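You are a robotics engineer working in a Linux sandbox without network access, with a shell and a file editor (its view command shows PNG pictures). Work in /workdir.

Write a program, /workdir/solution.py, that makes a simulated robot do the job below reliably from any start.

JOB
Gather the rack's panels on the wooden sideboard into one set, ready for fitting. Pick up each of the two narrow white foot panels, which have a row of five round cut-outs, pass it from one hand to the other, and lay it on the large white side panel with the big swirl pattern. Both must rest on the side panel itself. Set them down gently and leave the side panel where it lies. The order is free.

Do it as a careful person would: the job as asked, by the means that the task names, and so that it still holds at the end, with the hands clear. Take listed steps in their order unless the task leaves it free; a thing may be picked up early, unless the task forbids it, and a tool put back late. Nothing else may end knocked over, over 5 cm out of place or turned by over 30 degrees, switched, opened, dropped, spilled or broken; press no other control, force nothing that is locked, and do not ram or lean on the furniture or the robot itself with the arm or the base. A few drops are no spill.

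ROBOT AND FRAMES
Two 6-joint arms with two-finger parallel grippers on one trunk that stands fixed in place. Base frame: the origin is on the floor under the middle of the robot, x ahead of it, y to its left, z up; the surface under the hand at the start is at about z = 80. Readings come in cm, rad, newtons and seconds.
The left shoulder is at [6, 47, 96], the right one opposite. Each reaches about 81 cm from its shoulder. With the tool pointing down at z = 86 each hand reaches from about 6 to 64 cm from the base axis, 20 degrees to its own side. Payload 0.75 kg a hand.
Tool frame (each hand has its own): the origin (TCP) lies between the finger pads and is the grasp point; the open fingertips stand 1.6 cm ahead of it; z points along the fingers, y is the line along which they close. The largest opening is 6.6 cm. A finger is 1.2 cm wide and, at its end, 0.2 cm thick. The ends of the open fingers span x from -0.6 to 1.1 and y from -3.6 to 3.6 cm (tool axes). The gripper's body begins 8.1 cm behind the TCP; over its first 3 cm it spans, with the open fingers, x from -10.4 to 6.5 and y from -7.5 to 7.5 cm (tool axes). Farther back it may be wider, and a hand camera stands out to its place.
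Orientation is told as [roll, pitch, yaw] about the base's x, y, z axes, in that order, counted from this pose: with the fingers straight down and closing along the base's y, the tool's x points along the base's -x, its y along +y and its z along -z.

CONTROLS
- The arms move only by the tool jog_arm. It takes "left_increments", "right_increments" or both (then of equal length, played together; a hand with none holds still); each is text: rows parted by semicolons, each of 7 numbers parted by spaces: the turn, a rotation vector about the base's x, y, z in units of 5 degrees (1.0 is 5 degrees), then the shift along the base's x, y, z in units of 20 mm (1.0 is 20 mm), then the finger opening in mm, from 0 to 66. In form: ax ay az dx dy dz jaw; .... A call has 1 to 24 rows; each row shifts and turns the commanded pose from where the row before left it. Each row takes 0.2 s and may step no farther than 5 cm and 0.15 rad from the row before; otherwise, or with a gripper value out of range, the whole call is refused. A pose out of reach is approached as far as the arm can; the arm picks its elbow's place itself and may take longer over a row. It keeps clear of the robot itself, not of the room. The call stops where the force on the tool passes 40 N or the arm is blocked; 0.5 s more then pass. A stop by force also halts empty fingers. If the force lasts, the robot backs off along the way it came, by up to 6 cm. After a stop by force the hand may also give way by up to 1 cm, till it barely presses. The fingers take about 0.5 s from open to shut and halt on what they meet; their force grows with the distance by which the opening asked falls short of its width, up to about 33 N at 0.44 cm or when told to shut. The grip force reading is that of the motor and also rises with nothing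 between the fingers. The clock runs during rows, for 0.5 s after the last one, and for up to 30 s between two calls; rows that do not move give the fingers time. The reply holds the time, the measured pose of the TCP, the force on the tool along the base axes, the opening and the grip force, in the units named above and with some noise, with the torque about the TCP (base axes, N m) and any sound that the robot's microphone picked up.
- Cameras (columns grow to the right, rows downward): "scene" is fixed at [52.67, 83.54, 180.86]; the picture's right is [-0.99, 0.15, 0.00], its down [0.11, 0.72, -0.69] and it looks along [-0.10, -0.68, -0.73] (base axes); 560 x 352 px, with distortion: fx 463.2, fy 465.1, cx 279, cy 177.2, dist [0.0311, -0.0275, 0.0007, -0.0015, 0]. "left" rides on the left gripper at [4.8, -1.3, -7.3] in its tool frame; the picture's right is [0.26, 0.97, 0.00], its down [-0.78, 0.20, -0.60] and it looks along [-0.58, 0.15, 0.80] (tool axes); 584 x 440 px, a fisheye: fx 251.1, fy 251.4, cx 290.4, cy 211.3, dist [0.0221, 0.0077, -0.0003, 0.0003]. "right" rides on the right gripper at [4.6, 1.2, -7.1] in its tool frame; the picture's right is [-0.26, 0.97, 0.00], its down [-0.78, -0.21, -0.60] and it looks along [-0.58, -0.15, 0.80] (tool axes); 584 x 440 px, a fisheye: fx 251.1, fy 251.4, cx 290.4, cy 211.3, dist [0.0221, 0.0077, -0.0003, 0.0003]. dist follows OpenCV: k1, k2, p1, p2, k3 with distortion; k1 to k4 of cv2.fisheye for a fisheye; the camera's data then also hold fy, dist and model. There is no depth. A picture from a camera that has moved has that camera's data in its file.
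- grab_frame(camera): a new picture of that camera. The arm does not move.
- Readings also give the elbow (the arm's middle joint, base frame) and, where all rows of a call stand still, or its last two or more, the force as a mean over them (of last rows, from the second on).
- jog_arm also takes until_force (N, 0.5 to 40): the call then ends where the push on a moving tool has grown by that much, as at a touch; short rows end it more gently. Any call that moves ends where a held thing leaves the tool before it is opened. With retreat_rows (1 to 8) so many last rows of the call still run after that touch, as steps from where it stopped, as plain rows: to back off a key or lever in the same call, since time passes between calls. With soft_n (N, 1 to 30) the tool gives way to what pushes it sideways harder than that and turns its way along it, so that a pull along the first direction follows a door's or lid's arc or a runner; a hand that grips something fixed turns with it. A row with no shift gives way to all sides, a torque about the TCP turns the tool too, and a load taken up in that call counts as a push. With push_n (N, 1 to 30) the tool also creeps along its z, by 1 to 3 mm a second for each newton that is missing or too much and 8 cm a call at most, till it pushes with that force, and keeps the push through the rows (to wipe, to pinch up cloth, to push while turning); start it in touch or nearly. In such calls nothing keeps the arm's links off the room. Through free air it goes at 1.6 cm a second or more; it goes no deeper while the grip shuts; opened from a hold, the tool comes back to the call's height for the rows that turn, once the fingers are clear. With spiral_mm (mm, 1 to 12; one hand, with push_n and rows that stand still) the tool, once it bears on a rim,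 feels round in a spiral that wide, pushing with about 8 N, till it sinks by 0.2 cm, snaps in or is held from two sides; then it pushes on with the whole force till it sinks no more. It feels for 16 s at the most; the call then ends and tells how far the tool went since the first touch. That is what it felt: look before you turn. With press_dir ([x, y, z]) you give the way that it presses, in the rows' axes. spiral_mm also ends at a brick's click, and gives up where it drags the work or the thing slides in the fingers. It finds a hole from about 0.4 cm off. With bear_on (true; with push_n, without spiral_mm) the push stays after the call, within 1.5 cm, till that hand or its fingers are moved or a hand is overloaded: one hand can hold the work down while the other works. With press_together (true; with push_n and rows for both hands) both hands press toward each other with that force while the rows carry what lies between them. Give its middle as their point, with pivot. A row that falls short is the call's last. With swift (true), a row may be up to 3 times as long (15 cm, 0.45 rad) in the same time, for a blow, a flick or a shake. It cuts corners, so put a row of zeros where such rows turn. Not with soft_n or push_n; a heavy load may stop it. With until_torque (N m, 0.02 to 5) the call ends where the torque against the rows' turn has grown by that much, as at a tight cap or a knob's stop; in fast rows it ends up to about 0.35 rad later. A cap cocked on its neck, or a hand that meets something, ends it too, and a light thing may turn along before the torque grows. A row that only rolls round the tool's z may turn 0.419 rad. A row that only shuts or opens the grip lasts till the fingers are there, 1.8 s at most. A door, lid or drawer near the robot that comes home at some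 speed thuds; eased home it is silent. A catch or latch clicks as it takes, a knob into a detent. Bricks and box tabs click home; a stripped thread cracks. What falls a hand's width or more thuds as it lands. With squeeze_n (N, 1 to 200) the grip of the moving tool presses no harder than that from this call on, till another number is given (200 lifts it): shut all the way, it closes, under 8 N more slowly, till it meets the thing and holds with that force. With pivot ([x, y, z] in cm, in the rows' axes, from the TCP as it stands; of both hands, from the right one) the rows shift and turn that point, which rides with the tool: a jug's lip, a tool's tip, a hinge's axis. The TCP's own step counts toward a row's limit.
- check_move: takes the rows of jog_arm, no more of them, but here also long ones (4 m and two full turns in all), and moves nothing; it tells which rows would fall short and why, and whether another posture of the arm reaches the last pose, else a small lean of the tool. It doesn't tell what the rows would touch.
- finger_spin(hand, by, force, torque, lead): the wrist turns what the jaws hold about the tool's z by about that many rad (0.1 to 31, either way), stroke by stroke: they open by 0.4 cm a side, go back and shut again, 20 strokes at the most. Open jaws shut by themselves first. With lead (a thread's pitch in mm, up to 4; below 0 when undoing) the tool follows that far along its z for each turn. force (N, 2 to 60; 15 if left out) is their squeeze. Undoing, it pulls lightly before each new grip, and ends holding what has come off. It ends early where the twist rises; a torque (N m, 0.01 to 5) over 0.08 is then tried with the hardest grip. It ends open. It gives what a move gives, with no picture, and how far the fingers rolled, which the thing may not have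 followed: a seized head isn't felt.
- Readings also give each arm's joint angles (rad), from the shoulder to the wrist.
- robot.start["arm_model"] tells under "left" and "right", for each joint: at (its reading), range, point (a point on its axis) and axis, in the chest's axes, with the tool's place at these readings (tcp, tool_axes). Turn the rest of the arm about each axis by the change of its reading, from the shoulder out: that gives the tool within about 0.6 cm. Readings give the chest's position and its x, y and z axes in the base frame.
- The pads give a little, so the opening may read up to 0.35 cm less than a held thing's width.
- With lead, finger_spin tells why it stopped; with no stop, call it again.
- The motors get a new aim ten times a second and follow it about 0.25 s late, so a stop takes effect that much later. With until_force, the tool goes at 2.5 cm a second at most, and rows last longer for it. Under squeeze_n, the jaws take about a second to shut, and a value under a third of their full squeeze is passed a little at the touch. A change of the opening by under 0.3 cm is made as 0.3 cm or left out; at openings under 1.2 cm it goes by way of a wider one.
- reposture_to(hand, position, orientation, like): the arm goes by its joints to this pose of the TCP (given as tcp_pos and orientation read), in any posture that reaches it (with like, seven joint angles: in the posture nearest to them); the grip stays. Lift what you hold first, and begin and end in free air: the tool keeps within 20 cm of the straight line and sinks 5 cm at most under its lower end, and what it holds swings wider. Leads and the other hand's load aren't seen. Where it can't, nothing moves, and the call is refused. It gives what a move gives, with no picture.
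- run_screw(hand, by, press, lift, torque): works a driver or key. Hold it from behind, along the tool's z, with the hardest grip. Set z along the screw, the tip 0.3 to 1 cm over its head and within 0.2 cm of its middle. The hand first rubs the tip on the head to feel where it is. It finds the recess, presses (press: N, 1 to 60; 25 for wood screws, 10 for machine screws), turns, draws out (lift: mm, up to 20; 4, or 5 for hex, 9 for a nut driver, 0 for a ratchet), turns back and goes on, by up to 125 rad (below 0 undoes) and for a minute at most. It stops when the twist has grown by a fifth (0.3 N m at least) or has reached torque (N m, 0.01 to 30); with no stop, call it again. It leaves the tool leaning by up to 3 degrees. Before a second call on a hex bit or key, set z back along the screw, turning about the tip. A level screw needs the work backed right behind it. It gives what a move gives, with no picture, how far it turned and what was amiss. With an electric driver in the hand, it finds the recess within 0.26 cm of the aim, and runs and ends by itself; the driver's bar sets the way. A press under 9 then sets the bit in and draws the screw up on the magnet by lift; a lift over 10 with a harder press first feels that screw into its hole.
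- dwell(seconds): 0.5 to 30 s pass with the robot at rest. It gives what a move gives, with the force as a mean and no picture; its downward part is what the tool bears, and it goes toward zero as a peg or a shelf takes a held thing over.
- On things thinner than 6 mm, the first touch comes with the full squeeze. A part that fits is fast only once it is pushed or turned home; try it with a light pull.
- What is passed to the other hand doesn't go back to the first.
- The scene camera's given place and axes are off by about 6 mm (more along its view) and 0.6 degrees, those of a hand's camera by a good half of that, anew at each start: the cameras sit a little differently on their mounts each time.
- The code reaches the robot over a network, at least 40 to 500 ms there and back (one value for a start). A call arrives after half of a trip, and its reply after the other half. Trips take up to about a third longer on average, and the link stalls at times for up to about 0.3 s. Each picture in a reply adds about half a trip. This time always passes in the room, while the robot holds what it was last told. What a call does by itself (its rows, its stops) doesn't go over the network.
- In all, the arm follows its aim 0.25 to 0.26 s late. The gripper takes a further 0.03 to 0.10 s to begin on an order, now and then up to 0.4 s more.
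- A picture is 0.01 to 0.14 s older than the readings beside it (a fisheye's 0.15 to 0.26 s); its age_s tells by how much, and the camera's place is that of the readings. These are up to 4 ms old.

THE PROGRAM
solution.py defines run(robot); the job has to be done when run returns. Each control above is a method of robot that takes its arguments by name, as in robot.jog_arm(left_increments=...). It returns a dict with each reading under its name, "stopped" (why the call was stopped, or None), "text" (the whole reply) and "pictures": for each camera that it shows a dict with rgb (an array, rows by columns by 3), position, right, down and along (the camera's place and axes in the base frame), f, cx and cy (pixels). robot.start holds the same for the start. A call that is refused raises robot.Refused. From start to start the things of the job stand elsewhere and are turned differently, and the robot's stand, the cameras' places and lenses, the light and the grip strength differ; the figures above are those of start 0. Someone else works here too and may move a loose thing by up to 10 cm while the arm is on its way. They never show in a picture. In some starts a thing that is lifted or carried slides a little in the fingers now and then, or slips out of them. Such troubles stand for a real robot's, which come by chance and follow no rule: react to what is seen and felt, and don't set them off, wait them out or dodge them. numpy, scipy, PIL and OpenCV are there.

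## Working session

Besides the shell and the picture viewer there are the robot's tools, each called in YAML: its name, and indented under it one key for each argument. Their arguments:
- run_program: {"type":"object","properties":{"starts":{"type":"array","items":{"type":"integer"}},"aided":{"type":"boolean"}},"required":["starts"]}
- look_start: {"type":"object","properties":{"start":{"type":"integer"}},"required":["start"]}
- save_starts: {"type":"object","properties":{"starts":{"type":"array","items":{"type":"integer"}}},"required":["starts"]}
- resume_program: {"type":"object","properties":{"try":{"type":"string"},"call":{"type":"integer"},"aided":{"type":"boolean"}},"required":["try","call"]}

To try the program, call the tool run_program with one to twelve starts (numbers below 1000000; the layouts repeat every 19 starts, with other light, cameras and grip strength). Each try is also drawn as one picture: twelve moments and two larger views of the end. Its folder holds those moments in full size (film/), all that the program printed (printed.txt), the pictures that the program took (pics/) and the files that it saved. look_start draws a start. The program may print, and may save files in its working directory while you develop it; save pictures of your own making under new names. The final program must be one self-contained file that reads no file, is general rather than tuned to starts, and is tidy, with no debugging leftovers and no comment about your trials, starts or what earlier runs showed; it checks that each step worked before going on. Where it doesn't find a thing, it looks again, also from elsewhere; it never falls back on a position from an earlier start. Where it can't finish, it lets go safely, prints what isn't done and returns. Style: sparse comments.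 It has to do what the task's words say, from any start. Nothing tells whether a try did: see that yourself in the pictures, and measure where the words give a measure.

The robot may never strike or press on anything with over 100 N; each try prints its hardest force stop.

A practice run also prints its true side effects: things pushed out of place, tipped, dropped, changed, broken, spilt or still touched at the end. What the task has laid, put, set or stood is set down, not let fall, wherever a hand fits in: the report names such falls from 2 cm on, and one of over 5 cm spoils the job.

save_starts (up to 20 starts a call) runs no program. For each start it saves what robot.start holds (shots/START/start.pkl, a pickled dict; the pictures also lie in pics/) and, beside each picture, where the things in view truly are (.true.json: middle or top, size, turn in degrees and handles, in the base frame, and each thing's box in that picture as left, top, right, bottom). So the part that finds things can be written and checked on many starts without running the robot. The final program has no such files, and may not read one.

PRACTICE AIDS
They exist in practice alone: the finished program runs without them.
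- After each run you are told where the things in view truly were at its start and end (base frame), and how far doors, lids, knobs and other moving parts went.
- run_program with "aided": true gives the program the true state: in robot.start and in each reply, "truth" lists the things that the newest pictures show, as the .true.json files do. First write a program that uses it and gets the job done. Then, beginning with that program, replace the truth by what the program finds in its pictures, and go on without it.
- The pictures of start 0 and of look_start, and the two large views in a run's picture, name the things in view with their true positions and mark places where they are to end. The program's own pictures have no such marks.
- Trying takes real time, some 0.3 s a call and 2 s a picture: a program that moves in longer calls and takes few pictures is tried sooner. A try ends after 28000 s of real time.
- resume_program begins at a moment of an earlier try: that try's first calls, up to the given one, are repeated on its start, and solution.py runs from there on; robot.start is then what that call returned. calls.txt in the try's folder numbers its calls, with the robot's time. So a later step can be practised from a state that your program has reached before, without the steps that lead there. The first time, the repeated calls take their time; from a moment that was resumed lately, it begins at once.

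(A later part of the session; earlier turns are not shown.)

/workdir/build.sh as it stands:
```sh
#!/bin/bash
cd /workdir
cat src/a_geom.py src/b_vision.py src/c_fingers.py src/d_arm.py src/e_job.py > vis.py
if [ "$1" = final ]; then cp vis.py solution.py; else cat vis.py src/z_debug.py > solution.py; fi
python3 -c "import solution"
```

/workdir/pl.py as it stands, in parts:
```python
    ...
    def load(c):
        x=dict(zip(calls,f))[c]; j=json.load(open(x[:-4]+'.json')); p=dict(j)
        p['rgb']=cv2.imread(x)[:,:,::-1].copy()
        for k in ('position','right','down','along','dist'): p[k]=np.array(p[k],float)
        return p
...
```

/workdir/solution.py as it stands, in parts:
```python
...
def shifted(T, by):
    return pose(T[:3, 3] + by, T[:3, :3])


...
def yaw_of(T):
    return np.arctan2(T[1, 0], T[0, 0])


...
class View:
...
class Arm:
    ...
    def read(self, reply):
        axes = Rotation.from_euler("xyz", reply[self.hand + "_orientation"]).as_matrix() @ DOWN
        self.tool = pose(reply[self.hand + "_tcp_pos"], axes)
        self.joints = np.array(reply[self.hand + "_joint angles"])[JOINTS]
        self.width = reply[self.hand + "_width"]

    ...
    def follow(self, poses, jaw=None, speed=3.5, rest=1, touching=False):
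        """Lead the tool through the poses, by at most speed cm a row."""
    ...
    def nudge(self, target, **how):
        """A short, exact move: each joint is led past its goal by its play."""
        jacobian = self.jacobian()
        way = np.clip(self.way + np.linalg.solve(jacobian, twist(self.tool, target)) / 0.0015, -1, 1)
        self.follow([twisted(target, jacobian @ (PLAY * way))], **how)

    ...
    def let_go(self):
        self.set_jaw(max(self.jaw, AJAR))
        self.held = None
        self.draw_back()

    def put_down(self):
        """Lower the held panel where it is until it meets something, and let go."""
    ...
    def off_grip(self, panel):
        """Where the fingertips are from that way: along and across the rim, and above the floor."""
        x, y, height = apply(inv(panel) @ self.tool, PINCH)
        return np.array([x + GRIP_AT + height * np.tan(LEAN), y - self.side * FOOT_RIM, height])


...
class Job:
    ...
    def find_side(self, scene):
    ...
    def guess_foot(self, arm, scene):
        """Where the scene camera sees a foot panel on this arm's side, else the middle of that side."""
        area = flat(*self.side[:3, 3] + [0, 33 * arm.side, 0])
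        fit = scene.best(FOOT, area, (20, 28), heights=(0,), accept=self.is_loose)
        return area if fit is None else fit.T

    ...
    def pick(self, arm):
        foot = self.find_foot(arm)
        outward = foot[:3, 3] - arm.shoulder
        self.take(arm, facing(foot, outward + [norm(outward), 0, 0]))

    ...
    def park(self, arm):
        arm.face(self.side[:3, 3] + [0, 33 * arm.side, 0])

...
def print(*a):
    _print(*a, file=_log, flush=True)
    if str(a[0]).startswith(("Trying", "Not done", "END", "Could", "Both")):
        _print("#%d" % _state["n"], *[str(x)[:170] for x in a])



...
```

View /workdir/tmp/a.png

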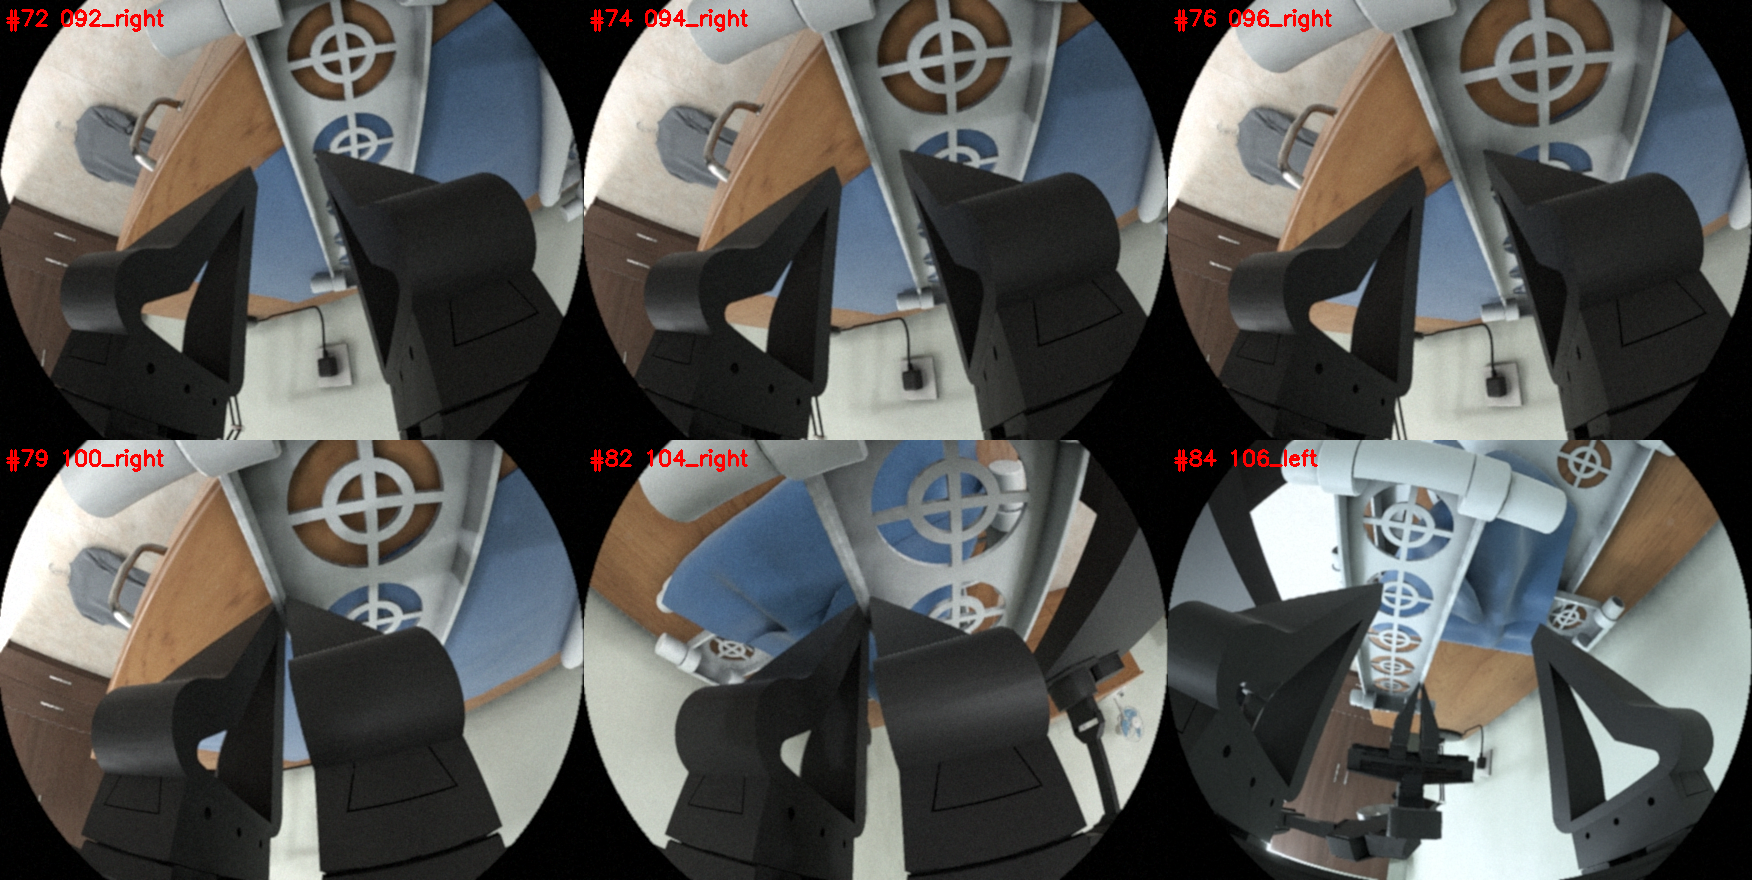

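```bash
cd /workdir && sed -n 73,81p runs/015_start212/calls.txt | cut -c1-420; python3 - <<'E'
import pickle
st,jogs=pickle.load(open('/workdir/runs/015_start212/jogs.pkl','rb'))
for kw,r in jogs:
    if 137<r['t']<150: print(r['t'],str(kw)[:330]); print('    ',r['right_tcp_pos'],r['right_orientation'],r['right_ft_force'],r['right_width'])
E
cp solution.py tmp/solution_015.py
```

```text
73 137.1 s jog_arm
74 137.3 s grab_frame
75 139.3 s jog_arm
76 139.6 s grab_frame
77 141.1 s jog_arm
78 142.8 s jog_arm
79 143.1 s grab_frame
80 149.1 s jog_arm
81 151.4 s jog_arm
137.1 {'right_increments': '-0.02314 0.02942 0.00959 0.03040 -0.07938 -0.27733 26.00000;-0.02314 0.02942 0.00959 0.03040 -0.07938 -0.27733 26.00000;-0.02314 0.02942 0.00959 0.03040 -0.07938 -0.27733 26.00000;-0.02314 0.02942 0.00959 0.03040 -0.07938 -0.27733 26.00000;-0.02314 0.02942 0.00959 0.03040 -0.07938 -0.27733 26.00000;0.00000 
     [37.86, -29.6, 83.81] [0.021, -0.391, -0.506] [0.2, 1.5, 6.4] 2.58
139.3 {'right_increments': '0.02783 -0.01623 0.00026 0.08490 -0.00957 -0.24280 26.00000;0.02783 -0.01623 0.00026 0.08490 -0.00957 -0.24280 26.00000;0.02783 -0.01623 0.00026 0.08490 -0.00957 -0.24280 26.00000;0.00000 0.00000 0.00000 0.00000 0.00000 0.00000 26.00000'}
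     [38.34, -29.74, 82.4] [0.026, -0.391, -0.506] [-8.6, -3.9, 10.1] 2.58
141.1 {'right_increments': '0.02944 -0.06717 0.01999 0.04592 0.03631 0.22086 26.00000;0.00000 0.00000 0.00000 0.00000 0.00000 0.00000 26.00000'}
     [38.43, -29.75, 82.42] [0.026, -0.393, -0.506] [-5.1, -3.3, 4.2] 2.58
142.8 {'right_increments': '0.00000 0.00000 0.00000 0.00000 0.00000 0.00000 0.00000;0.00000 0.00000 0.00000 0.00000 0.00000 0.00000 0.00000;0.00000 0.00000 0.00000 0.00000 0.00000 0.00000 0.00000;0.00000 0.00000 0.00000 0.00000 0.00000 0.00000 0.00000'}
     [38.47, -29.78, 82.42] [0.028, -0.391, -0.506] [-1.4, 0.5, 3.4] 0.19
149.1 {'right_increments': '0.01747 -0.02261 0.00392 0.03146 0.01340 1.22028 0.00000;0.01747 -0.02261 0.00392 0.03146 0.01340 1.22028 0.00000;0.01747 -0.02261 0.00392 0.03146 0.01340 1.22028 0.00000;0.01747 -0.02261 0.00392 0.03146 0.01340 1.22028 0.00000;-0.03917 0.03033 0.90721 -0.10476 0.20659 0.01426 0.00000;-0.03917 0.03033 0.907
     [44.16, -16.95, 92.33] [0.005, -0.351, 1.086] [-12.7, -9.6, -2.8] 0.23
```

```bash
cd /workdir && cat > exp.py <<'E'
import sys
open('/workdir/solution.py','w').write('''
import numpy as np
def run(robot):
    def jog(rows):
        r=robot.jog_arm(right_increments=";".join(" ".join("%%.5f"%%n for n in row) for row in rows)); print(r["right_tcp_pos"],r["right_ft_force"],r["right_width"]); return r
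    def look():
        r=robot.grab_frame(camera="right")
        for t in r.get("truth",[]):
            if "liner" in t["name"]: print({k:v for k,v in t.items() if k in("centre","size")})
    def still(jaw,n=4): return jog([[0]*6+[jaw]]*n)
    def up(dz,jaw,n=2): return jog([[0,0,0,0,0,dz/2/n,jaw]]*n+[[0]*6+[jaw]])
    def relax(jaw=26): return jog([[0.02944,-0.06717,0.01999,0.04592,0.03631,0.22086,jaw],[0]*6+[jaw]])
    %s
'''%sys.argv[1])
E
python3 exp.py 'relax(); still(0); look(); up(2.5,0); look(); up(2.5,0); look(); up(5,0); look(); robot.grab_frame(camera="scene"); up(-10,0,8); still(26); up(8,26,4); look()'
```

```text
(no output)
```

resume_program:
  try: "015_start212"
  call: 76
  aided: true

```text
start 212: the program ran to its end; ended at 155 s after 14 calls; force stops 0; side effects: none; picture: runs/016_start212/film.png
truly, at the start (base frame, cm): white foot panel middle [53.0, 25.5, 81.4], turned 90.0 degrees; white side panel middle [53.0, 0.0, 81.5], turned 180.0 degrees; white foot panel middle [47.3, -33.1, 81.5], turned -123.0 degrees; blue liner cloth middle [53.0, -33.9, 80.1], its own corners [[66.2, -58.6, 80.1], [65.8, -10.7, 80.1], [40.1, -9.7, 80.1], [40.5, -57.6, 80.1]], 100% lying open; top sideboard drawer middle [47.4, -20.0, 63.1], slid to 0.0 (shut 0.0, open 28.8); tape measure middle [65.0, 43.0, 83.3], turned 180.0 degrees
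truly, at the end (base frame, cm): white foot panel middle [53.5, -7.5, 83.7], turned -91.0 degrees; white side panel middle [52.9, 0.0, 81.5], turned -180.0 degrees; white foot panel middle [47.5, -33.3, 81.8], turned -123.0 degrees; blue liner cloth middle [54.7, -32.7, 80.2], its own corners [[71.5, -49.2, 80.1], [65.8, -10.7, 80.1], [40.1, -9.7, 80.1], [47.4, -57.0, 80.1]], 89% lying open; tape measure middle [65.0, 43.0, 83.3], turned 180.0 degrees; top sideboard drawer middle [47.4, -20.0, 63.1], slid to 0.0 (shut 0.0, open 28.8); desk lamp plug middle [73.8, -59.0, 93.0], turned -90.0 degrees
truly, parts that move: top sideboard drawer slides from 0 (shut) to 288 (open) mm: 0 at the start, 0 to 0 on the way, 0 at the end; left sideboard door turns from 0 (shut) to 108 (open) degrees: 0 at the start, 0 to 0 on the way, 0 at the end
[38.42, -29.73, 82.41] [-5.0, -2.9, 5.1] 2.58
[38.49, -29.77, 82.44] [-1.9, 0.7, 4.9] 0.23
{'centre': [53.1, -33.8, 80.1]}
[38.01, -30.07, 83.69] [2.2, 1.0, -10.2] 0.23
{'centre': [53.1, -33.8, 80.1]}
[38.01, -30.04, 86.18] [0.7, -0.7, -11.6] 0.23
{'centre': [53.2, -33.7, 80.3]}
[38.26, -29.9, 91.06] [1.7, 0.4, -9.9] 0.23
{'centre': [54.6, -32.7, 81.3]}
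[38.51, -29.73, 82.84] [1.6, 2.0, 5.6] 0.23
[38.45, -29.76, 82.71] [-1.5, -2.6, 3.7] 2.62
[38.26, -29.8, 89.32] [0.7, 0.3, -10.2] 2.62
{'centre': [54.7, -32.7, 80.2]}
```

```bash
cd /workdir && ls runs/016_start212/pics | tail -20; cat > last.py <<'E'
import cv2,numpy as np,glob,sys
f=[x for x in sorted(glob.glob('/workdir/runs/%s*/pics/*.png'%sys.argv[1])) if '/000_' not in x][-int(sys.argv[2]):]
ims=[]
for x in f:
    im=np.zeros((440,584,3),np.uint8); a=cv2.imread(x); im[:a.shape[0],:a.shape[1]]=a; cv2.putText(im,x.split('/')[-3][:3]+' '+x.split('/')[-1],(5,25),0,0.7,(0,0,255),2); ims.append(im)
w=min(3,len(ims))
while len(ims)%w: ims.append(ims[0]*0)
cv2.imwrite('/workdir/tmp/a.png',np.vstack([np.hstack(ims[k:k+w]) for k in range(0,len(ims),w)]))
E
python3 last.py 016 6
```

```text
097_right.json
097_right.png
101_right.json
101_right.png
103_right.json
103_right.png
105_right.json
105_right.png
107_right.json
107_right.png
108_scene.json
108_scene.png
112_right.json
112_right.png
```

View /workdir/tmp/a.png

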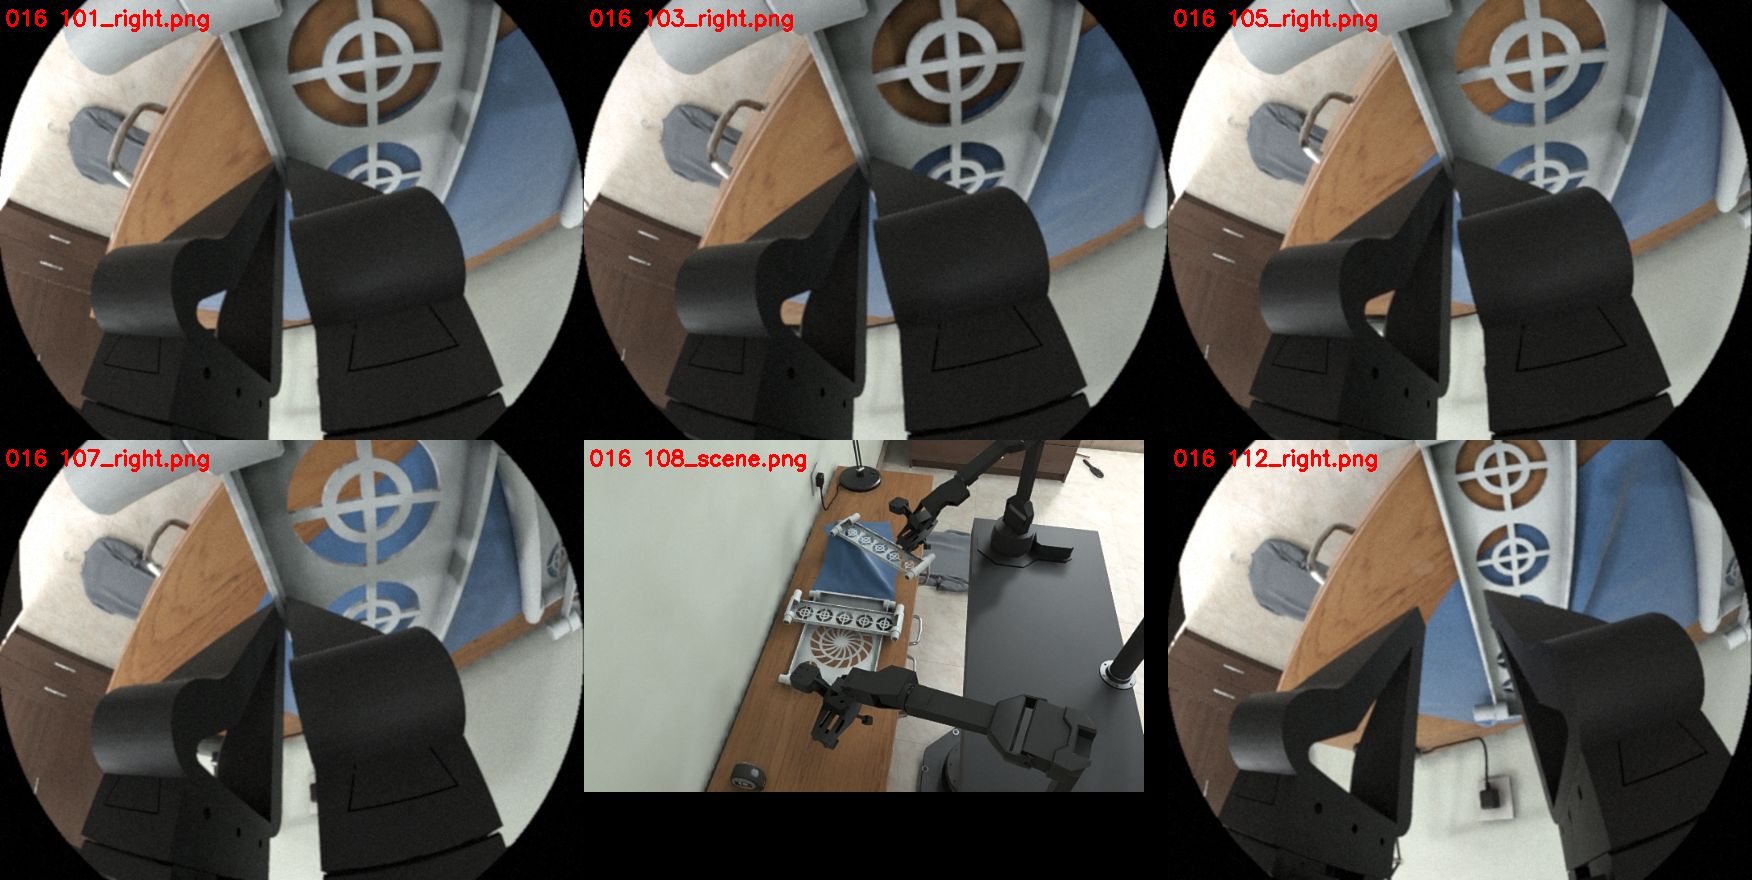

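```bash
cd /workdir && python3 exp.py 'jog([[0.02783,-0.01623,0.00026,0.0849,-0.00957,-0.2428+0.2/6,26]]*3+[[0]*6+[26]]); still(0); look(); up(6,0); look()'
```

```text
(no output)
```

resume_program:
  try: "015_start212"
  call: 74
  aided: true

```text
start 212: the program ran to its end; ended at 143 s after 5 calls; force stops 0; side effects: foot panel is still touched; picture: runs/017_start212/film.png
truly, at the start (base frame, cm): white foot panel middle [53.0, 25.5, 81.4], turned 90.0 degrees; white side panel middle [53.0, 0.0, 81.5], turned 180.0 degrees; white foot panel middle [47.3, -33.1, 81.5], turned -123.0 degrees; blue liner cloth middle [53.0, -33.9, 80.1], its own corners [[66.2, -58.6, 80.1], [65.8, -10.7, 80.1], [40.1, -9.7, 80.1], [40.5, -57.6, 80.1]], 100% lying open; top sideboard drawer middle [47.4, -20.0, 63.1], slid to 0.0 (shut 0.0, open 28.8); tape measure middle [65.0, 43.0, 83.3], turned 180.0 degrees
truly, at the end (base frame, cm): white foot panel middle [53.5, -7.5, 83.6], turned -91.0 degrees; white side panel middle [52.9, 0.0, 81.5], turned -180.0 degrees; white foot panel middle [46.8, -33.2, 85.8], turned -122.0 degrees; blue liner cloth middle [53.3, -33.5, 80.6], its own corners [[67.7, -56.1, 80.1], [65.8, -10.7, 80.1], [40.1, -9.7, 80.1], [42.0, -57.6, 80.1]], 98% lying open; tape measure middle [65.0, 43.0, 83.3], turned 180.0 degrees; top sideboard drawer middle [47.4, -20.0, 63.1], slid to 0.0 (shut 0.0, open 28.8)
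truly, parts that move: top sideboard drawer slides from 0 (shut) to 288 (open) mm: 0 at the start, 0 to 0 on the way, 0 at the end; left sideboard door turns from 0 (shut) to 108 (open) degrees: 0 at the start, 0 to 0 on the way, 0 at the end
[38.27, -29.8, 82.44] [-7.2, -4.2, 6.5] 2.58
[38.29, -29.77, 82.42] [-7.2, -3.4, 6.1] 0.23
{'centre': [53.0, -33.9, 80.1]}
[37.92, -30.09, 86.95] [4.0, 1.6, -9.8] 0.23
{'centre': [53.3, -33.5, 80.6]}
```

```bash
cd /workdir && python3 exp.py 'jog([[0.02783,-0.01623,0.00026,0.0849,-0.00957,-0.2428+0.42/6,26]]*3+[[0]*6+[26]]); still(0); look(); up(6,0); look()'
```

```text
(no output)
```

resume_program:
  try: "015_start212"
  call: 74
  aided: true

```text
start 212: the program ran to its end; ended at 143 s after 5 calls; force stops 0; side effects: foot panel is still touched; picture: runs/018_start212/film.png
truly, at the start (base frame, cm): white foot panel middle [53.0, 25.5, 81.4], turned 90.0 degrees; white side panel middle [53.0, 0.0, 81.5], turned 180.0 degrees; white foot panel middle [47.3, -33.1, 81.5], turned -123.0 degrees; blue liner cloth middle [53.0, -33.9, 80.1], its own corners [[66.2, -58.6, 80.1], [65.8, -10.7, 80.1], [40.1, -9.7, 80.1], [40.5, -57.6, 80.1]], 100% lying open; top sideboard drawer middle [47.4, -20.0, 63.1], slid to 0.0 (shut 0.0, open 28.8); tape measure middle [65.0, 43.0, 83.3], turned 180.0 degrees
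truly, at the end (base frame, cm): white foot panel middle [53.5, -7.5, 83.6], turned -91.0 degrees; white side panel middle [52.9, 0.0, 81.5], turned -180.0 degrees; white foot panel middle [46.7, -33.3, 85.8], turned -123.0 degrees; blue liner cloth middle [53.2, -33.6, 80.5], its own corners [[67.5, -56.3, 80.1], [65.8, -10.7, 80.1], [40.1, -9.7, 80.1], [41.8, -57.6, 80.1]], 99% lying open; tape measure middle [65.0, 43.0, 83.3], turned 180.0 degrees; top sideboard drawer middle [47.4, -20.0, 63.1], slid to 0.0 (shut 0.0, open 28.8)
truly, parts that move: top sideboard drawer slides from 0 (shut) to 288 (open) mm: 0 at the start, 0 to 0 on the way, 0 at the end
[38.15, -29.86, 82.52] [-5.8, -4.4, 4.8] 2.58
[38.32, -29.8, 82.53] [-4.8, -1.0, 5.8] 0.23
{'centre': [53.0, -33.9, 80.1]}
[37.91, -30.09, 87.13] [1.6, -0.2, -11.2] 0.23
{'centre': [53.2, -33.6, 80.5]}
```

```bash
cd /workdir && python3 exp.py 'jog([[0.02783,-0.01623,0.00026,0.0849,-0.00957,-0.2428+0.65/6,26]]*3+[[0]*6+[26]]); still(0); look(); up(6,0); look()'
```

```text
(no output)
```

resume_program:
  try: "015_start212"
  call: 74
  aided: true

```text
start 212: the program ran to its end; ended at 143 s after 5 calls; force stops 0; side effects: foot panel is still touched; picture: runs/019_start212/film.png
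truly, at the start (base frame, cm): white foot panel middle [53.0, 25.5, 81.4], turned 90.0 degrees; white side panel middle [53.0, 0.0, 81.5], turned 180.0 degrees; white foot panel middle [47.3, -33.1, 81.5], turned -123.0 degrees; blue liner cloth middle [53.0, -33.9, 80.1], its own corners [[66.2, -58.6, 80.1], [65.8, -10.7, 80.1], [40.1, -9.7, 80.1], [40.5, -57.6, 80.1]], 100% lying open; top sideboard drawer middle [47.4, -20.0, 63.1], slid to 0.0 (shut 0.0, open 28.8); tape measure middle [65.0, 43.0, 83.3], turned 180.0 degrees
truly, at the end (base frame, cm): white foot panel middle [53.5, -7.5, 83.6], turned -91.0 degrees; white side panel middle [52.9, 0.0, 81.5], turned -180.0 degrees; white foot panel middle [46.6, -33.3, 85.8], turned -123.0 degrees; blue liner cloth middle [53.1, -33.6, 80.5], its own corners [[67.5, -56.3, 80.1], [65.8, -10.7, 80.1], [40.1, -9.7, 80.1], [41.7, -57.6, 80.1]], 99% lying open; tape measure middle [65.0, 43.0, 83.3], turned 180.0 degrees; top sideboard drawer middle [47.4, -20.0, 63.1], slid to 0.0 (shut 0.0, open 28.8)
truly, parts that move: top sideboard drawer slides from 0 (shut) to 288 (open) mm: 0 at the start, 0 to 0 on the way, 0 at the end
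[38.13, -29.89, 82.77] [-6.1, -4.6, 4.5] 2.58
[38.29, -29.82, 82.76] [-4.8, -1.0, 5.6] 0.23
{'centre': [53.0, -33.9, 80.1]}
[37.89, -30.14, 87.37] [1.4, 0.2, -10.3] 0.23
{'centre': [53.1, -33.6, 80.5]}
```

```bash
cd /workdir && cat > src/x_map.py <<'E'


def run(robot):
    global GRIP_AT
    job = Job(robot)
    scene = View(robot.start["pictures"]["scene"])
    job.find_side(scene)
    left, right = job.arms
    job.park(left); job.park(right)
    job.loose = job.guess_foot(right, scene)
    log = open("map.txt", "w")
    def truth(cam="right"):
        r = robot.grab_frame(camera=cam)
        t = r["truth"]
        foot = min((x for x in t if x["name"] == "white foot panel"), key=lambda x: x["centre"][1])
        cloth = [x for x in t if "liner" in x["name"]][0]
        return foot, cloth
    for u in __US__:
        GRIP_AT = u
        try:
            job.pick(right)
            off = right.off_grip(job.loose)
            foot, cloth = truth()
            right.follow([shifted(right.tool, [0, 0, 5])], speed=1.5)
            foot2, cloth2 = truth()
            print(dict(u=u, off=off.round(2).tolist(), yaw=float(yaw_of(job.loose)), foot=foot, cloth=cloth, cloth2=cloth2), file=log, flush=True)
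            right.follow([shifted(right.tool, [0, 0, -4])], speed=1.5)
            right.put_down()
        except Trouble as t:
            print("trouble", u, t)
            right.let_go()
E
./build.sh final; sed 's/__US__/(12,11,10,9,8,7,6,5,4)/' src/x_map.py >> solution.py
```

```text
(no output)
```

run_program:
  starts: [3,0,5,12]
  aided: true

```text
start 3: the program ran to its end; ended at 270 s after 209 calls; force stops 0; side effects: none; picture: runs/020_start3/film.png
truly, at the start (base frame, cm): white foot panel middle [53.0, 25.5, 81.4], turned 90.0 degrees; white side panel middle [53.0, 0.0, 81.5], turned 180.0 degrees; white foot panel middle [47.3, -33.1, 81.5], turned -123.0 degrees; tape measure middle [65.0, 43.0, 83.3], turned 180.0 degrees; blue liner cloth middle [53.0, -33.9, 80.1], its own corners [[66.2, -58.6, 80.1], [65.8, -10.7, 80.1], [40.1, -9.7, 80.1], [40.5, -57.6, 80.1]], 100% lying open
truly, at the end (base frame, cm): white foot panel middle [53.0, 25.5, 81.4], turned 90.0 degrees; white side panel middle [53.3, 0.4, 81.5], turned 179.0 degrees; white foot panel middle [52.7, -26.7, 81.6], turned -108.0 degrees; blue liner cloth middle [53.0, -33.7, 80.1], its own corners [[66.0, -58.6, 80.1], [65.8, -10.6, 80.1], [40.1, -9.7, 80.1], [40.3, -57.2, 80.1]], 100% lying open; tape measure middle [65.0, 43.0, 83.3], turned 180.0 degrees; top sideboard drawer middle [47.4, -20.0, 63.1], slid to 0.0 (shut 0.0, open 28.8); desk lamp plug middle [73.8, -59.0, 93.0], turned -90.0 degrees
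truly, parts that move: top sideboard drawer slides from 0 (shut) to 288 (open) mm: 0 at the start, 0 to 0 on the way, 0 at the end; middle sideboard drawer slides from 0 (shut) to 288 (open) mm: 0 at the start, 0 to 0 on the way, 0 at the end

start 0: the program ran to its end; ended at 281 s after 202 calls; force stops 1, the hardest at 40 N; side effects: none; picture: runs/020_start0/film.png
truly, at the start (base frame, cm): white foot panel middle [48.0, 30.5, 81.4], turned 90.0 degrees; white side panel middle [48.0, 5.0, 81.5], turned -180.0 degrees; white foot panel middle [53.8, -35.5, 81.5], turned 141.0 degrees; blue liner cloth middle [48.0, -28.8, 80.1], its own corners [[61.2, -53.7, 80.1], [60.8, -5.6, 80.1], [35.1, -4.6, 80.1], [35.5, -52.6, 80.1]], 100% lying open; top sideboard drawer middle [42.4, -15.0, 63.1], slid to 0.0 (shut 0.0, open 28.8); tape measure middle [60.0, 48.1, 83.3], turned -180.0 degrees
truly, at the end (base frame, cm): white foot panel middle [48.0, 30.5, 81.4], turned 90.0 degrees; white side panel middle [48.0, 5.0, 81.5], turned -180.0 degrees; white foot panel middle [55.7, -34.8, 81.5], turned 148.0 degrees; desk lamp plug middle [68.8, -54.0, 93.0], turned -90.0 degrees; blue liner cloth middle [48.0, -28.8, 80.1], its own corners [[61.3, -53.5, 80.1], [60.8, -5.6, 80.1], [35.1, -4.6, 80.1], [35.6, -52.6, 80.1]], 100% lying open; desk lamp cord middle [66.0, -63.6, 81.7]; desk lamp middle [49.0, -71.0, 102.8], turned -120.0 degrees
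truly, parts that move: top sideboard drawer slides from 0 (shut) to 288 (open) mm: 0 at the start, 0 to 0 on the way, 0 at the end; desk lamp switch slides from 0 (shut) to 2 (open) mm: -0 at the start, -0 to -0 on the way, -0 at the end
trouble 10 the right arm stopped: stopped in row 1 (right hand): the force on the tool passed its limit at 40 N (the readings are from after the stop); the commanded pose is now the measured one

start 5: the program ran to its end; ended at 265 s after 209 calls; force stops 0; side effects: none; picture: runs/020_start5/film.png
truly, at the start (base frame, cm): white foot panel middle [48.0, 25.5, 81.4], turned 90.0 degrees; white side panel middle [48.0, 0.0, 81.5], turned 180.0 degrees; white foot panel middle [43.0, -29.4, 81.5], turned 76.0 degrees; blue liner cloth middle [48.0, -33.9, 80.1], its own corners [[61.2, -58.7, 80.1], [60.8, -10.7, 80.1], [35.1, -9.7, 80.1], [35.4, -57.6, 80.1]], 100% lying open; top sideboard drawer middle [42.4, -20.0, 63.1], slid to 0.0 (shut 0.0, open 28.8)
truly, at the end (base frame, cm): white foot panel middle [48.0, 25.5, 81.4], turned 90.0 degrees; white side panel middle [49.3, 0.0, 81.5], turned -176.0 degrees; white foot panel middle [50.3, -23.0, 81.6], turned 81.0 degrees; blue liner cloth middle [47.9, -33.6, 80.1], its own corners [[60.8, -58.6, 80.1], [60.9, -10.6, 80.1], [35.1, -9.7, 80.2], [35.1, -57.0, 80.1]], 100% lying open; tape measure middle [60.0, 43.0, 83.3], turned 180.0 degrees; top sideboard drawer middle [42.4, -20.0, 63.1], slid to 0.0 (shut 0.0, open 28.8); desk lamp plug middle [68.8, -59.0, 93.0], turned -90.0 degrees
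truly, parts that move: top sideboard drawer slides from 0 (shut) to 288 (open) mm: 0 at the start, 0 to 0 on the way, 0 at the end; middle sideboard drawer slides from 0 (shut) to 288 (open) mm: 0 at the start, 0 to 0 on the way, 0 at the end

start 12: the program ran to its end; ended at 321 s after 202 calls; force stops 1, the hardest at 40 N; side effects: none; picture: runs/020_start12/film.png
truly, at the start (base frame, cm): white foot panel middle [53.0, 25.5, 81.4], turned 90.0 degrees; white side panel middle [53.0, 0.0, 81.5], turned -180.0 degrees; white foot panel middle [58.2, -36.9, 81.5], turned 146.0 degrees; blue liner cloth middle [53.0, -33.9, 80.1], its own corners [[66.2, -58.7, 80.1], [65.8, -10.7, 80.1], [40.1, -9.7, 80.1], [40.4, -57.6, 80.1]], 100% lying open; top sideboard drawer middle [47.4, -20.0, 63.1], slid to 0.0 (shut 0.0, open 28.8); tape measure middle [65.0, 43.0, 83.3], turned 180.0 degrees
truly, at the end (base frame, cm): white foot panel middle [53.0, 25.5, 81.4], turned 90.0 degrees; white side panel middle [53.0, 0.0, 81.5], turned -180.0 degrees; white foot panel middle [58.6, -34.6, 81.5], turned 138.0 degrees; blue liner cloth middle [53.2, -33.7, 80.1], its own corners [[67.2, -57.5, 80.1], [65.8, -10.8, 80.1], [40.1, -9.8, 80.1], [41.4, -57.7, 80.1]], 100% lying open; desk lamp plug middle [73.8, -59.0, 93.0], turned -90.0 degrees; tape measure middle [65.0, 43.0, 83.3], turned 180.0 degrees; desk lamp cord middle [71.0, -68.7, 81.7]; desk lamp middle [54.0, -76.0, 102.8], turned -120.0 degrees; top sideboard drawer middle [47.4, -20.0, 63.1], slid to 0.0 (shut 0.0, open 28.8)
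truly, parts that move: top sideboard drawer slides from 0 (shut) to 288 (open) mm: 0 at the start, 0 to 0 on the way, 0 at the end; desk lamp switch slides from 0 (shut) to 2 (open) mm: -0 at the start, -0 to -0 on the way, -0 at the end
trouble 5 the right arm stopped: stopped in row 1 (right hand): the force on the tool passed its limit at 40 N (the readings are from after the stop); the commanded pose is now the measured one
```

```bash
cd /workdir && cat > tmp/map.py <<'E'
import glob,ast,sys,numpy as np
np.set_printoptions(suppress=True,precision=1)
for d in sorted(glob.glob('/workdir/runs/%s*'%sys.argv[1])):
    print(d)
    for k,l in enumerate(open(d+'/map.txt')):
        o=ast.literal_eval(l)
        if k==0 and 'v' in sys.argv: print(o)
        f=o['foot']; a=np.radians(f['yaw']+90); ex=np.array([np.cos(a),np.sin(a)]); flip=1
        if ex@[np.cos(o['yaw']),np.sin(o['yaw'])]<0: ex=-ex; flip=-1
        ey=np.array([-ex[1],ex[0]])
        p=np.array(f['centre'][:2])+ex*(-o['u']+o['off'][0]-0.1)+ey*(-3.65)
        c=np.array(o['cloth']['centre'])
        print('u',o['u'],'h',o['off'][2],'flip',flip,'rel cloth',p-c[:2],'rise %.1f'%(o['cloth2']['centre'][2]-c[2]), np.array(o['cloth2']['centre'])-c)
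E
python3 tmp/map.py 020 v | cut -c1-900
```

```text
/workdir/runs/020_start0
{'u': 12, 'off': [-0.14, 0.01, 0.24], 'yaw': 0.9240578133845293, 'foot': {'name': 'white foot panel', 'centre': [54.3, -35.6, 81.5], 'size': [12.3, 34.0, 2.8], 'yaw': 141.0, 'tilt': 0, 'foot_top_z': [80.0, 83.0]}, 'cloth': {'name': 'blue liner cloth', 'centre': [48.0, -28.8, 80.1], 'corners': [[35.1, -4.6, 80.1], [35.5, -52.6, 80.1], [61.2, -53.7, 80.1], [60.8, -5.6, 80.1]], 'top_z': 80.2, 'own_corners': [[61.2, -53.7, 80.1], [60.8, -5.6, 80.1], [35.1, -4.6, 80.1], [35.5, -52.6, 80.1]], 'lies_open': 1.0}, 'cloth2': {'name': 'blue liner cloth', 'centre': [48.0, -28.8, 80.1], 'corners': [[35.1, -4.6, 80.1], [35.5, -52.6, 80.1], [61.2, -53.7, 80.1], [60.8, -5.6, 80.1]], 'top_z': 80.2, 'own_corners': [[61.2, -53.7, 80.1], [60.8, -5.6, 80.1], [35.1, -4.6, 80.1], [35.5, -52.6, 80.1]], 'lies_open': 1.0}}
u 12 h 0.24 flip -1 rel cloth [  1.4 -18.6] rise 0.0 [0. 0. 0.]
u 11 h 0.24 flip -1 rel cloth [  2.6 -17.6] rise 0.0 [0. 0. 0.]
u 9 h 0.26 flip -1 rel cloth [  4.9 -16.2] rise 0.0 [0. 0. 0.]
u 8 h 0.31 flip -1 rel cloth [  5.8 -15.5] rise 0.0 [0. 0. 0.]
u 7 h 0.26 flip -1 rel cloth [  7.3 -14.9] rise 0.0 [0. 0. 0.]
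u 6 h 0.26 flip -1 rel cloth [  7.7 -13.9] rise 0.0 [0. 0. 0.]
u 5 h 0.26 flip -1 rel cloth [  8.1 -13. ] rise 0.0 [0. 0. 0.]
u 4 h 0.27 flip -1 rel cloth [  8.8 -11.6] rise 0.0 [0. 0. 0.]
/workdir/runs/020_start12
{'u': 12, 'off': [0.02, 0.0, 0.25], 'yaw': 1.0215156514873964, 'foot': {'name': 'white foot panel', 'centre': [58.4, -36.9, 81.5], 'size': [12.3, 34.0, 2.8], 'yaw': 147.0, 'tilt': 0, 'foot_top_z': [80.1, 83.0]}, 'cloth': {'name': 'blue liner cloth', 'centre': [53.0, -33.9, 80.1], 'corners': [[40.1, -9.7, 80.1], [40.4, -57.6, 80.1], [66.2, -58.7, 80.1], [65.8, -10.7, 80.1]], 'top_z': 80.2, 'own_corners': [[66.2, -58.7, 80.1], [65.8, -10.7, 80.1], [40.1, -9.7, 80.1], [40.4, -57.6, 80.1]], 'lies_open': 1.0}, 'cloth2': {'name': 'blue liner cloth', 'centre': [53.0, -33.9, 80.1], 'corners': [[40.1, -9.7, 80.1], [40.4, -57.6, 80.1], [66.2, -58.7, 80.1], [65.8, -10.7, 80.1]], 'top_z': 80.2, 'own_corners': [[66.2, -58.7, 80.1], [65.8, -10.7, 80.1], [40.1, -9.7, 80.1], [40.4, -57.6, 80.1]], 'lies_open': 1.0}}
u 12 h 0.25 flip -1 rel cloth [  1.9 -15.1] rise 0.0 [0. 0. 0.]
u 11 h 0.24 flip -1 rel cloth [  3.  -14.3] rise 0.0 [0. 0. 0.]
u 10 h 0.19 flip -1 rel cloth [  3.8 -13.2] rise 0.0 [0. 0. 0.]
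u 9 h 0.24 flip -1 rel cloth [  4.4 -12.7] rise 0.0 [ 0.  -0.1  0. ]
u 8 h 0.22 flip -1 rel cloth [  5.2 -11.8] rise 0.0 [0. 0. 0.]
u 7 h 0.22 flip -1 rel cloth [  6.1 -10.6] rise 0.0 [0. 0. 0.]
u 6 h 0.24 flip -1 rel cloth [  6.5 -10.1] rise 0.0 [0. 0. 0.]
u 4 h 0.16 flip -1 rel cloth [ 5.5 -6.8] rise 0.1 [0.  0.  0.1]
/workdir/runs/020_start3
{'u': 12, 'off': [0.13, -0.02, 0.2], 'yaw': -0.49526728210035353, 'foot': {'name': 'white foot panel', 'centre': [47.2, -33.1, 81.6], 'size': [12.3, 34.0, 2.8], 'yaw': -123.0, 'tilt': 1, 'foot_top_z': [79.9, 83.3]}, 'cloth': {'name': 'blue liner cloth', 'centre': [53.0, -33.9, 80.1], 'corners': [[40.1, -9.7, 80.1], [40.5, -57.6, 80.1], [66.2, -58.7, 80.1], [65.8, -10.7, 80.1]], 'top_z': 80.2, 'own_corners': [[66.2, -58.7, 80.1], [65.8, -10.7, 80.1], [40.1, -9.7, 80.1], [40.5, -57.6, 80.1]], 'lies_open': 1.0}, 'cloth2': {'name': 'blue liner cloth', 'centre': [53.0, -33.9, 80.1], 'corners': [[40.1, -9.7, 80.1], [40.5, -57.6, 80.1], [66.2, -58.7, 80.1], [65.8, -10.7, 80.1]], 'top_z': 80.2, 'own_corners': [[66.2, -58.7, 80.1], [65.8, -10.7, 80.1], [40.1, -9.7, 80.1], [40.5, -57.6, 80.1]], 'lies_open': 1.0}}
u 12 h 0.2 flip 1 rel cloth [-17.8   4.3] rise 0.0 [0. 0. 0.]
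u 11 h 0.16 flip 1 rel cloth [-16.2   4.6] rise 0.0 [0. 0. 0.]
u 10 h 0.11 flip 1 rel cloth [-14.4   4.1] rise 0.0 [0. 0. 0.]
u 9 h 0.24 flip 1 rel cloth [-13.    4.5] rise 0.0 [0. 0. 0.]
u 8 h 0.14 flip 1 rel cloth [-11.6   4.1] rise 0.0 [0. 0. 0.]
u 7 h 0.18 flip 1 rel cloth [-10.2   4.3] rise 0.0 [0. 0. 0.]
u 6 h 0.17 flip 1 rel cloth [-8.   4.1] rise 0.0 [0. 0. 0.]
u 5 h 0.17 flip 1 rel cloth [-6.9  4.2] rise 0.0 [0. 0. 0.]
u 4 h 0.13 flip 1 rel cloth [-5.3  4.3] rise 0.0 [0. 0. 0.]
/workdir/runs/020_start5
{'u': 12, 'off': [0.15, 0.0, 0.21], 'yaw': -0.272645319634353, 'foot': {'name': 'white foot panel', 'centre': [43.2, -29.3, 81.7], 'size': [12.3, 34.0, 2.8], 'yaw': 76.0, 'tilt': 1, 'foot_top_z': [79.9, 83.4]}, 'cloth': {'name': 'blue liner cloth', 'centre': [48.0, -33.9, 80.1], 'corners': [[35.1, -9.7, 80.1], [35.4, -57.6, 80.1], [61.2, -58.7, 80.1], [60.8, -10.7, 80.1]], 'top_z': 80.2, 'own_corners': [[61.2, -58.7, 80.1], [60.8, -10.7, 80.1], [35.1, -9.7, 80.1], [35.4, -57.6, 80.1]], 'lies_open': 1.0}, 'cloth2': {'name': 'blue liner cloth', 'centre': [48.0, -33.9, 80.1], 'corners': [[35.1, -9.7, 80.1], [35.4, -57.6, 80.1], [61.2, -58.7, 80.1], [60.8, -10.7, 80.1]], 'top_z': 80.2, 'own_corners': [[61.2, -58.7, 80.1], [60.8, -10.7, 80.1], [35.1, -9.7, 80.1], [35.4, -57.6, 80.1]], 'lies_open': 1.0}}
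u 12 h 0.21 flip -1 rel cloth [-17.3   3.9] rise 0.0 [0. 0. 0.]
u 11 h 0.19 flip -1 rel cloth [-15.9   3.9] rise 0.0 [0. 0. 0.]
u 10 h 0.23 flip -1 rel cloth [-14.3   4.5] rise 0.0 [0. 0. 0.]
u 9 h 0.19 flip -1 rel cloth [-12.3   4.6] rise 0.0 [0. 0. 0.]
u 8 h 0.22 flip -1 rel cloth [-10.3   5.2] rise 0.0 [0. 0. 0.]
u 7 h 0.17 flip -1 rel cloth [-8.7  5.6] rise 0.0 [0. 0. 0.]
u 6 h 0.18 flip -1 rel cloth [-6.8  6.3] rise 0.0 [0. 0. 0.]
u 5 h 0.18 flip -1 rel cloth [-4.6  6.7] rise 0.0 [0. 0. 0.]
u 4 h 0.15 flip -1 rel cloth [-2.6  7.2] rise 0.0 [0. 0. 0.]
```

```bash
cd /workdir && python3 exp.py 'still(0); up(5,0); look(); still(26); up(-5.2,26,4); look(); jog([[0,0,0,-.14,.09,-0.26,26]]*3+[[0]*6+[26]]); look(); still(0); look(); up(6,0); look()'
```

```text
(no output)
```

resume_program:
  try: "015_start212"
  call: 74
  aided: true

```text
start 212: the program ran to its end; ended at 151 s after 12 calls; force stops 0; side effects: foot panel is still touched; picture: runs/021_start212/film.png
truly, at the start (base frame, cm): white foot panel middle [53.0, 25.5, 81.4], turned 90.0 degrees; white side panel middle [53.0, 0.0, 81.5], turned 180.0 degrees; white foot panel middle [47.3, -33.1, 81.5], turned -123.0 degrees; blue liner cloth middle [53.0, -33.9, 80.1], its own corners [[66.2, -58.6, 80.1], [65.8, -10.7, 80.1], [40.1, -9.7, 80.1], [40.5, -57.6, 80.1]], 100% lying open; top sideboard drawer middle [47.4, -20.0, 63.1], slid to 0.0 (shut 0.0, open 28.8); tape measure middle [65.0, 43.0, 83.3], turned 180.0 degrees
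truly, at the end (base frame, cm): white foot panel middle [53.5, -7.5, 83.6], turned -91.0 degrees; white side panel middle [52.9, 0.0, 81.5], turned -180.0 degrees; white foot panel middle [46.1, -33.5, 85.3], turned -123.0 degrees; blue liner cloth middle [53.0, -33.6, 80.4], its own corners [[66.9, -56.6, 80.1], [65.8, -10.7, 80.1], [40.1, -9.7, 80.1], [41.2, -57.5, 80.1]], 99% lying open; tape measure middle [65.0, 43.0, 83.3], turned 180.0 degrees; top sideboard drawer middle [47.4, -20.0, 63.1], slid to 0.0 (shut 0.0, open 28.8)
truly, parts that move: top sideboard drawer slides from 0 (shut) to 288 (open) mm: 0 at the start, 0 to 0 on the way, 0 at the end
[37.82, -29.65, 83.72] [-4.0, -2.8, 3.5] 0.0
[37.55, -29.94, 87.24] [0.1, -0.8, -10.1] 0.0
{'centre': [53.0, -33.9, 80.1]}
[37.6, -29.91, 87.36] [1.0, -0.2, -10.2] 2.58
[37.98, -29.62, 83.68] [1.2, 1.3, 6.2] 2.58
{'centre': [53.0, -33.9, 80.1]}
[37.34, -29.22, 82.41] [1.8, 0.9, 11.9] 2.58
{'centre': [53.0, -33.8, 80.1]}
[37.3, -29.1, 82.38] [1.6, -0.4, 10.6] 0.23
{'centre': [53.0, -33.8, 80.1]}
[36.53, -29.67, 86.58] [1.0, -1.2, -12.3] 0.23
{'centre': [53.0, -33.6, 80.4]}
```

```bash
cd /workdir && python3 - <<'E'
s=open('src/x_map.py').read()
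s=s.replace("""            right.follow([shifted(right.tool, [0, 0, 5])], speed=1.5)
""","""            home = right.tool
            right.follow([shifted(right.tool, [0, 0, 5])], speed=1.5)
""").replace("""            right.follow([shifted(right.tool, [0, 0, -4])], speed=1.5)
            right.put_down()
""","""            right.nudge(shifted(home, [0, 0, 1.5]), speed=1.5)
            right.nudge(home, speed=0.5, touching=True)
            right.let_go()
""")
open('src/x_map.py','w').write(s)
s=open('tmp/map.py').read()
s=s.replace("np.array(o['cloth2']['centre'])-c)","np.array(o['cloth2']['centre'])-c,'top',o['cloth']['top_z'],o['cloth2']['top_z'],'foot',f['centre'],f['yaw'],f['tilt'])")
open('tmp/map.py','w').write(s)
E
./build.sh final; sed 's/__US__/(12.3,3,9,7,10.5,9)/' src/x_map.py >> solution.py; python3 tmp/map.py 020 | grep -B1 -A0 "rise 0.1"
```

```text
u 6 h 0.24 flip -1 rel cloth [  6.5 -10.1] rise 0.0 [0. 0. 0.] top 80.2 80.2 foot [60.0, -36.9, 81.5] 144.0 0
u 4 h 0.16 flip -1 rel cloth [ 5.5 -6.8] rise 0.1 [0.  0.  0.1] top 80.6 83.4 foot [58.6, -35.0, 81.6] 139.0 0
```

run_program:
  starts: [212,3]
  aided: true

```text
start 212: the program ran to its end; ended at 191 s after 134 calls; force stops 0; side effects: none; picture: runs/022_start212/film.png
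truly, at the start (base frame, cm): white foot panel middle [53.0, 25.5, 81.4], turned 90.0 degrees; white side panel middle [53.0, 0.0, 81.5], turned 180.0 degrees; white foot panel middle [47.3, -33.1, 81.5], turned -123.0 degrees; blue liner cloth middle [53.0, -33.9, 80.1], its own corners [[66.2, -58.6, 80.1], [65.8, -10.7, 80.1], [40.1, -9.7, 80.1], [40.5, -57.6, 80.1]], 100% lying open; top sideboard drawer middle [47.4, -20.0, 63.1], slid to 0.0 (shut 0.0, open 28.8); tape measure middle [65.0, 43.0, 83.3], turned 180.0 degrees
truly, at the end (base frame, cm): white foot panel middle [53.0, 25.5, 81.4], turned 90.0 degrees; white side panel middle [53.0, 0.0, 81.5], turned 180.0 degrees; white foot panel middle [47.9, -34.0, 81.5], turned -129.0 degrees; blue liner cloth middle [53.0, -33.8, 80.1], its own corners [[66.2, -58.6, 80.1], [65.8, -10.7, 80.1], [40.1, -9.7, 80.1], [40.5, -57.5, 80.1]], 100% lying open; tape measure middle [65.0, 43.0, 83.3], turned 180.0 degrees; top sideboard drawer middle [47.4, -20.0, 63.1], slid to 0.0 (shut 0.0, open 28.8)
truly, parts that move: top sideboard drawer slides from 0 (shut) to 288 (open) mm: 0 at the start, 0 to 0 on the way, 0 at the end; middle sideboard drawer slides from 0 (shut) to 288 (open) mm: 0 at the start, 0 to 0 on the way, 0 at the end

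start 3: the program ran to its end; ended at 176 s after 134 calls; force stops 0; side effects: none; picture: runs/022_start3/film.png
truly, at the start (base frame, cm): white foot panel middle [53.0, 25.5, 81.4], turned 90.0 degrees; white side panel middle [53.0, 0.0, 81.5], turned 180.0 degrees; white foot panel middle [47.3, -33.1, 81.5], turned -123.0 degrees; tape measure middle [65.0, 43.0, 83.3], turned 180.0 degrees; blue liner cloth middle [53.0, -33.9, 80.1], its own corners [[66.2, -58.6, 80.1], [65.8, -10.7, 80.1], [40.1, -9.7, 80.1], [40.5, -57.6, 80.1]], 100% lying open
truly, at the end (base frame, cm): white foot panel middle [53.0, 25.5, 81.4], turned 90.0 degrees; white side panel middle [53.0, 0.0, 81.5], turned 180.0 degrees; white foot panel middle [47.5, -33.2, 81.5], turned -124.0 degrees; blue liner cloth middle [53.0, -33.8, 80.1], its own corners [[66.2, -58.7, 80.1], [65.8, -10.7, 80.1], [40.1, -9.7, 80.1], [40.4, -57.5, 80.1]], 100% lying open; tape measure middle [65.0, 43.0, 83.3], turned 180.0 degrees; top sideboard drawer middle [47.4, -20.0, 63.1], slid to 0.0 (shut 0.0, open 28.8)
truly, parts that move: top sideboard drawer slides from 0 (shut) to 288 (open) mm: 0 at the start, 0 to 0 on the way, 0 at the end; middle sideboard drawer slides from 0 (shut) to 288 (open) mm: 0 at the start, 0 to 0 on the way, 0 at the end
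```

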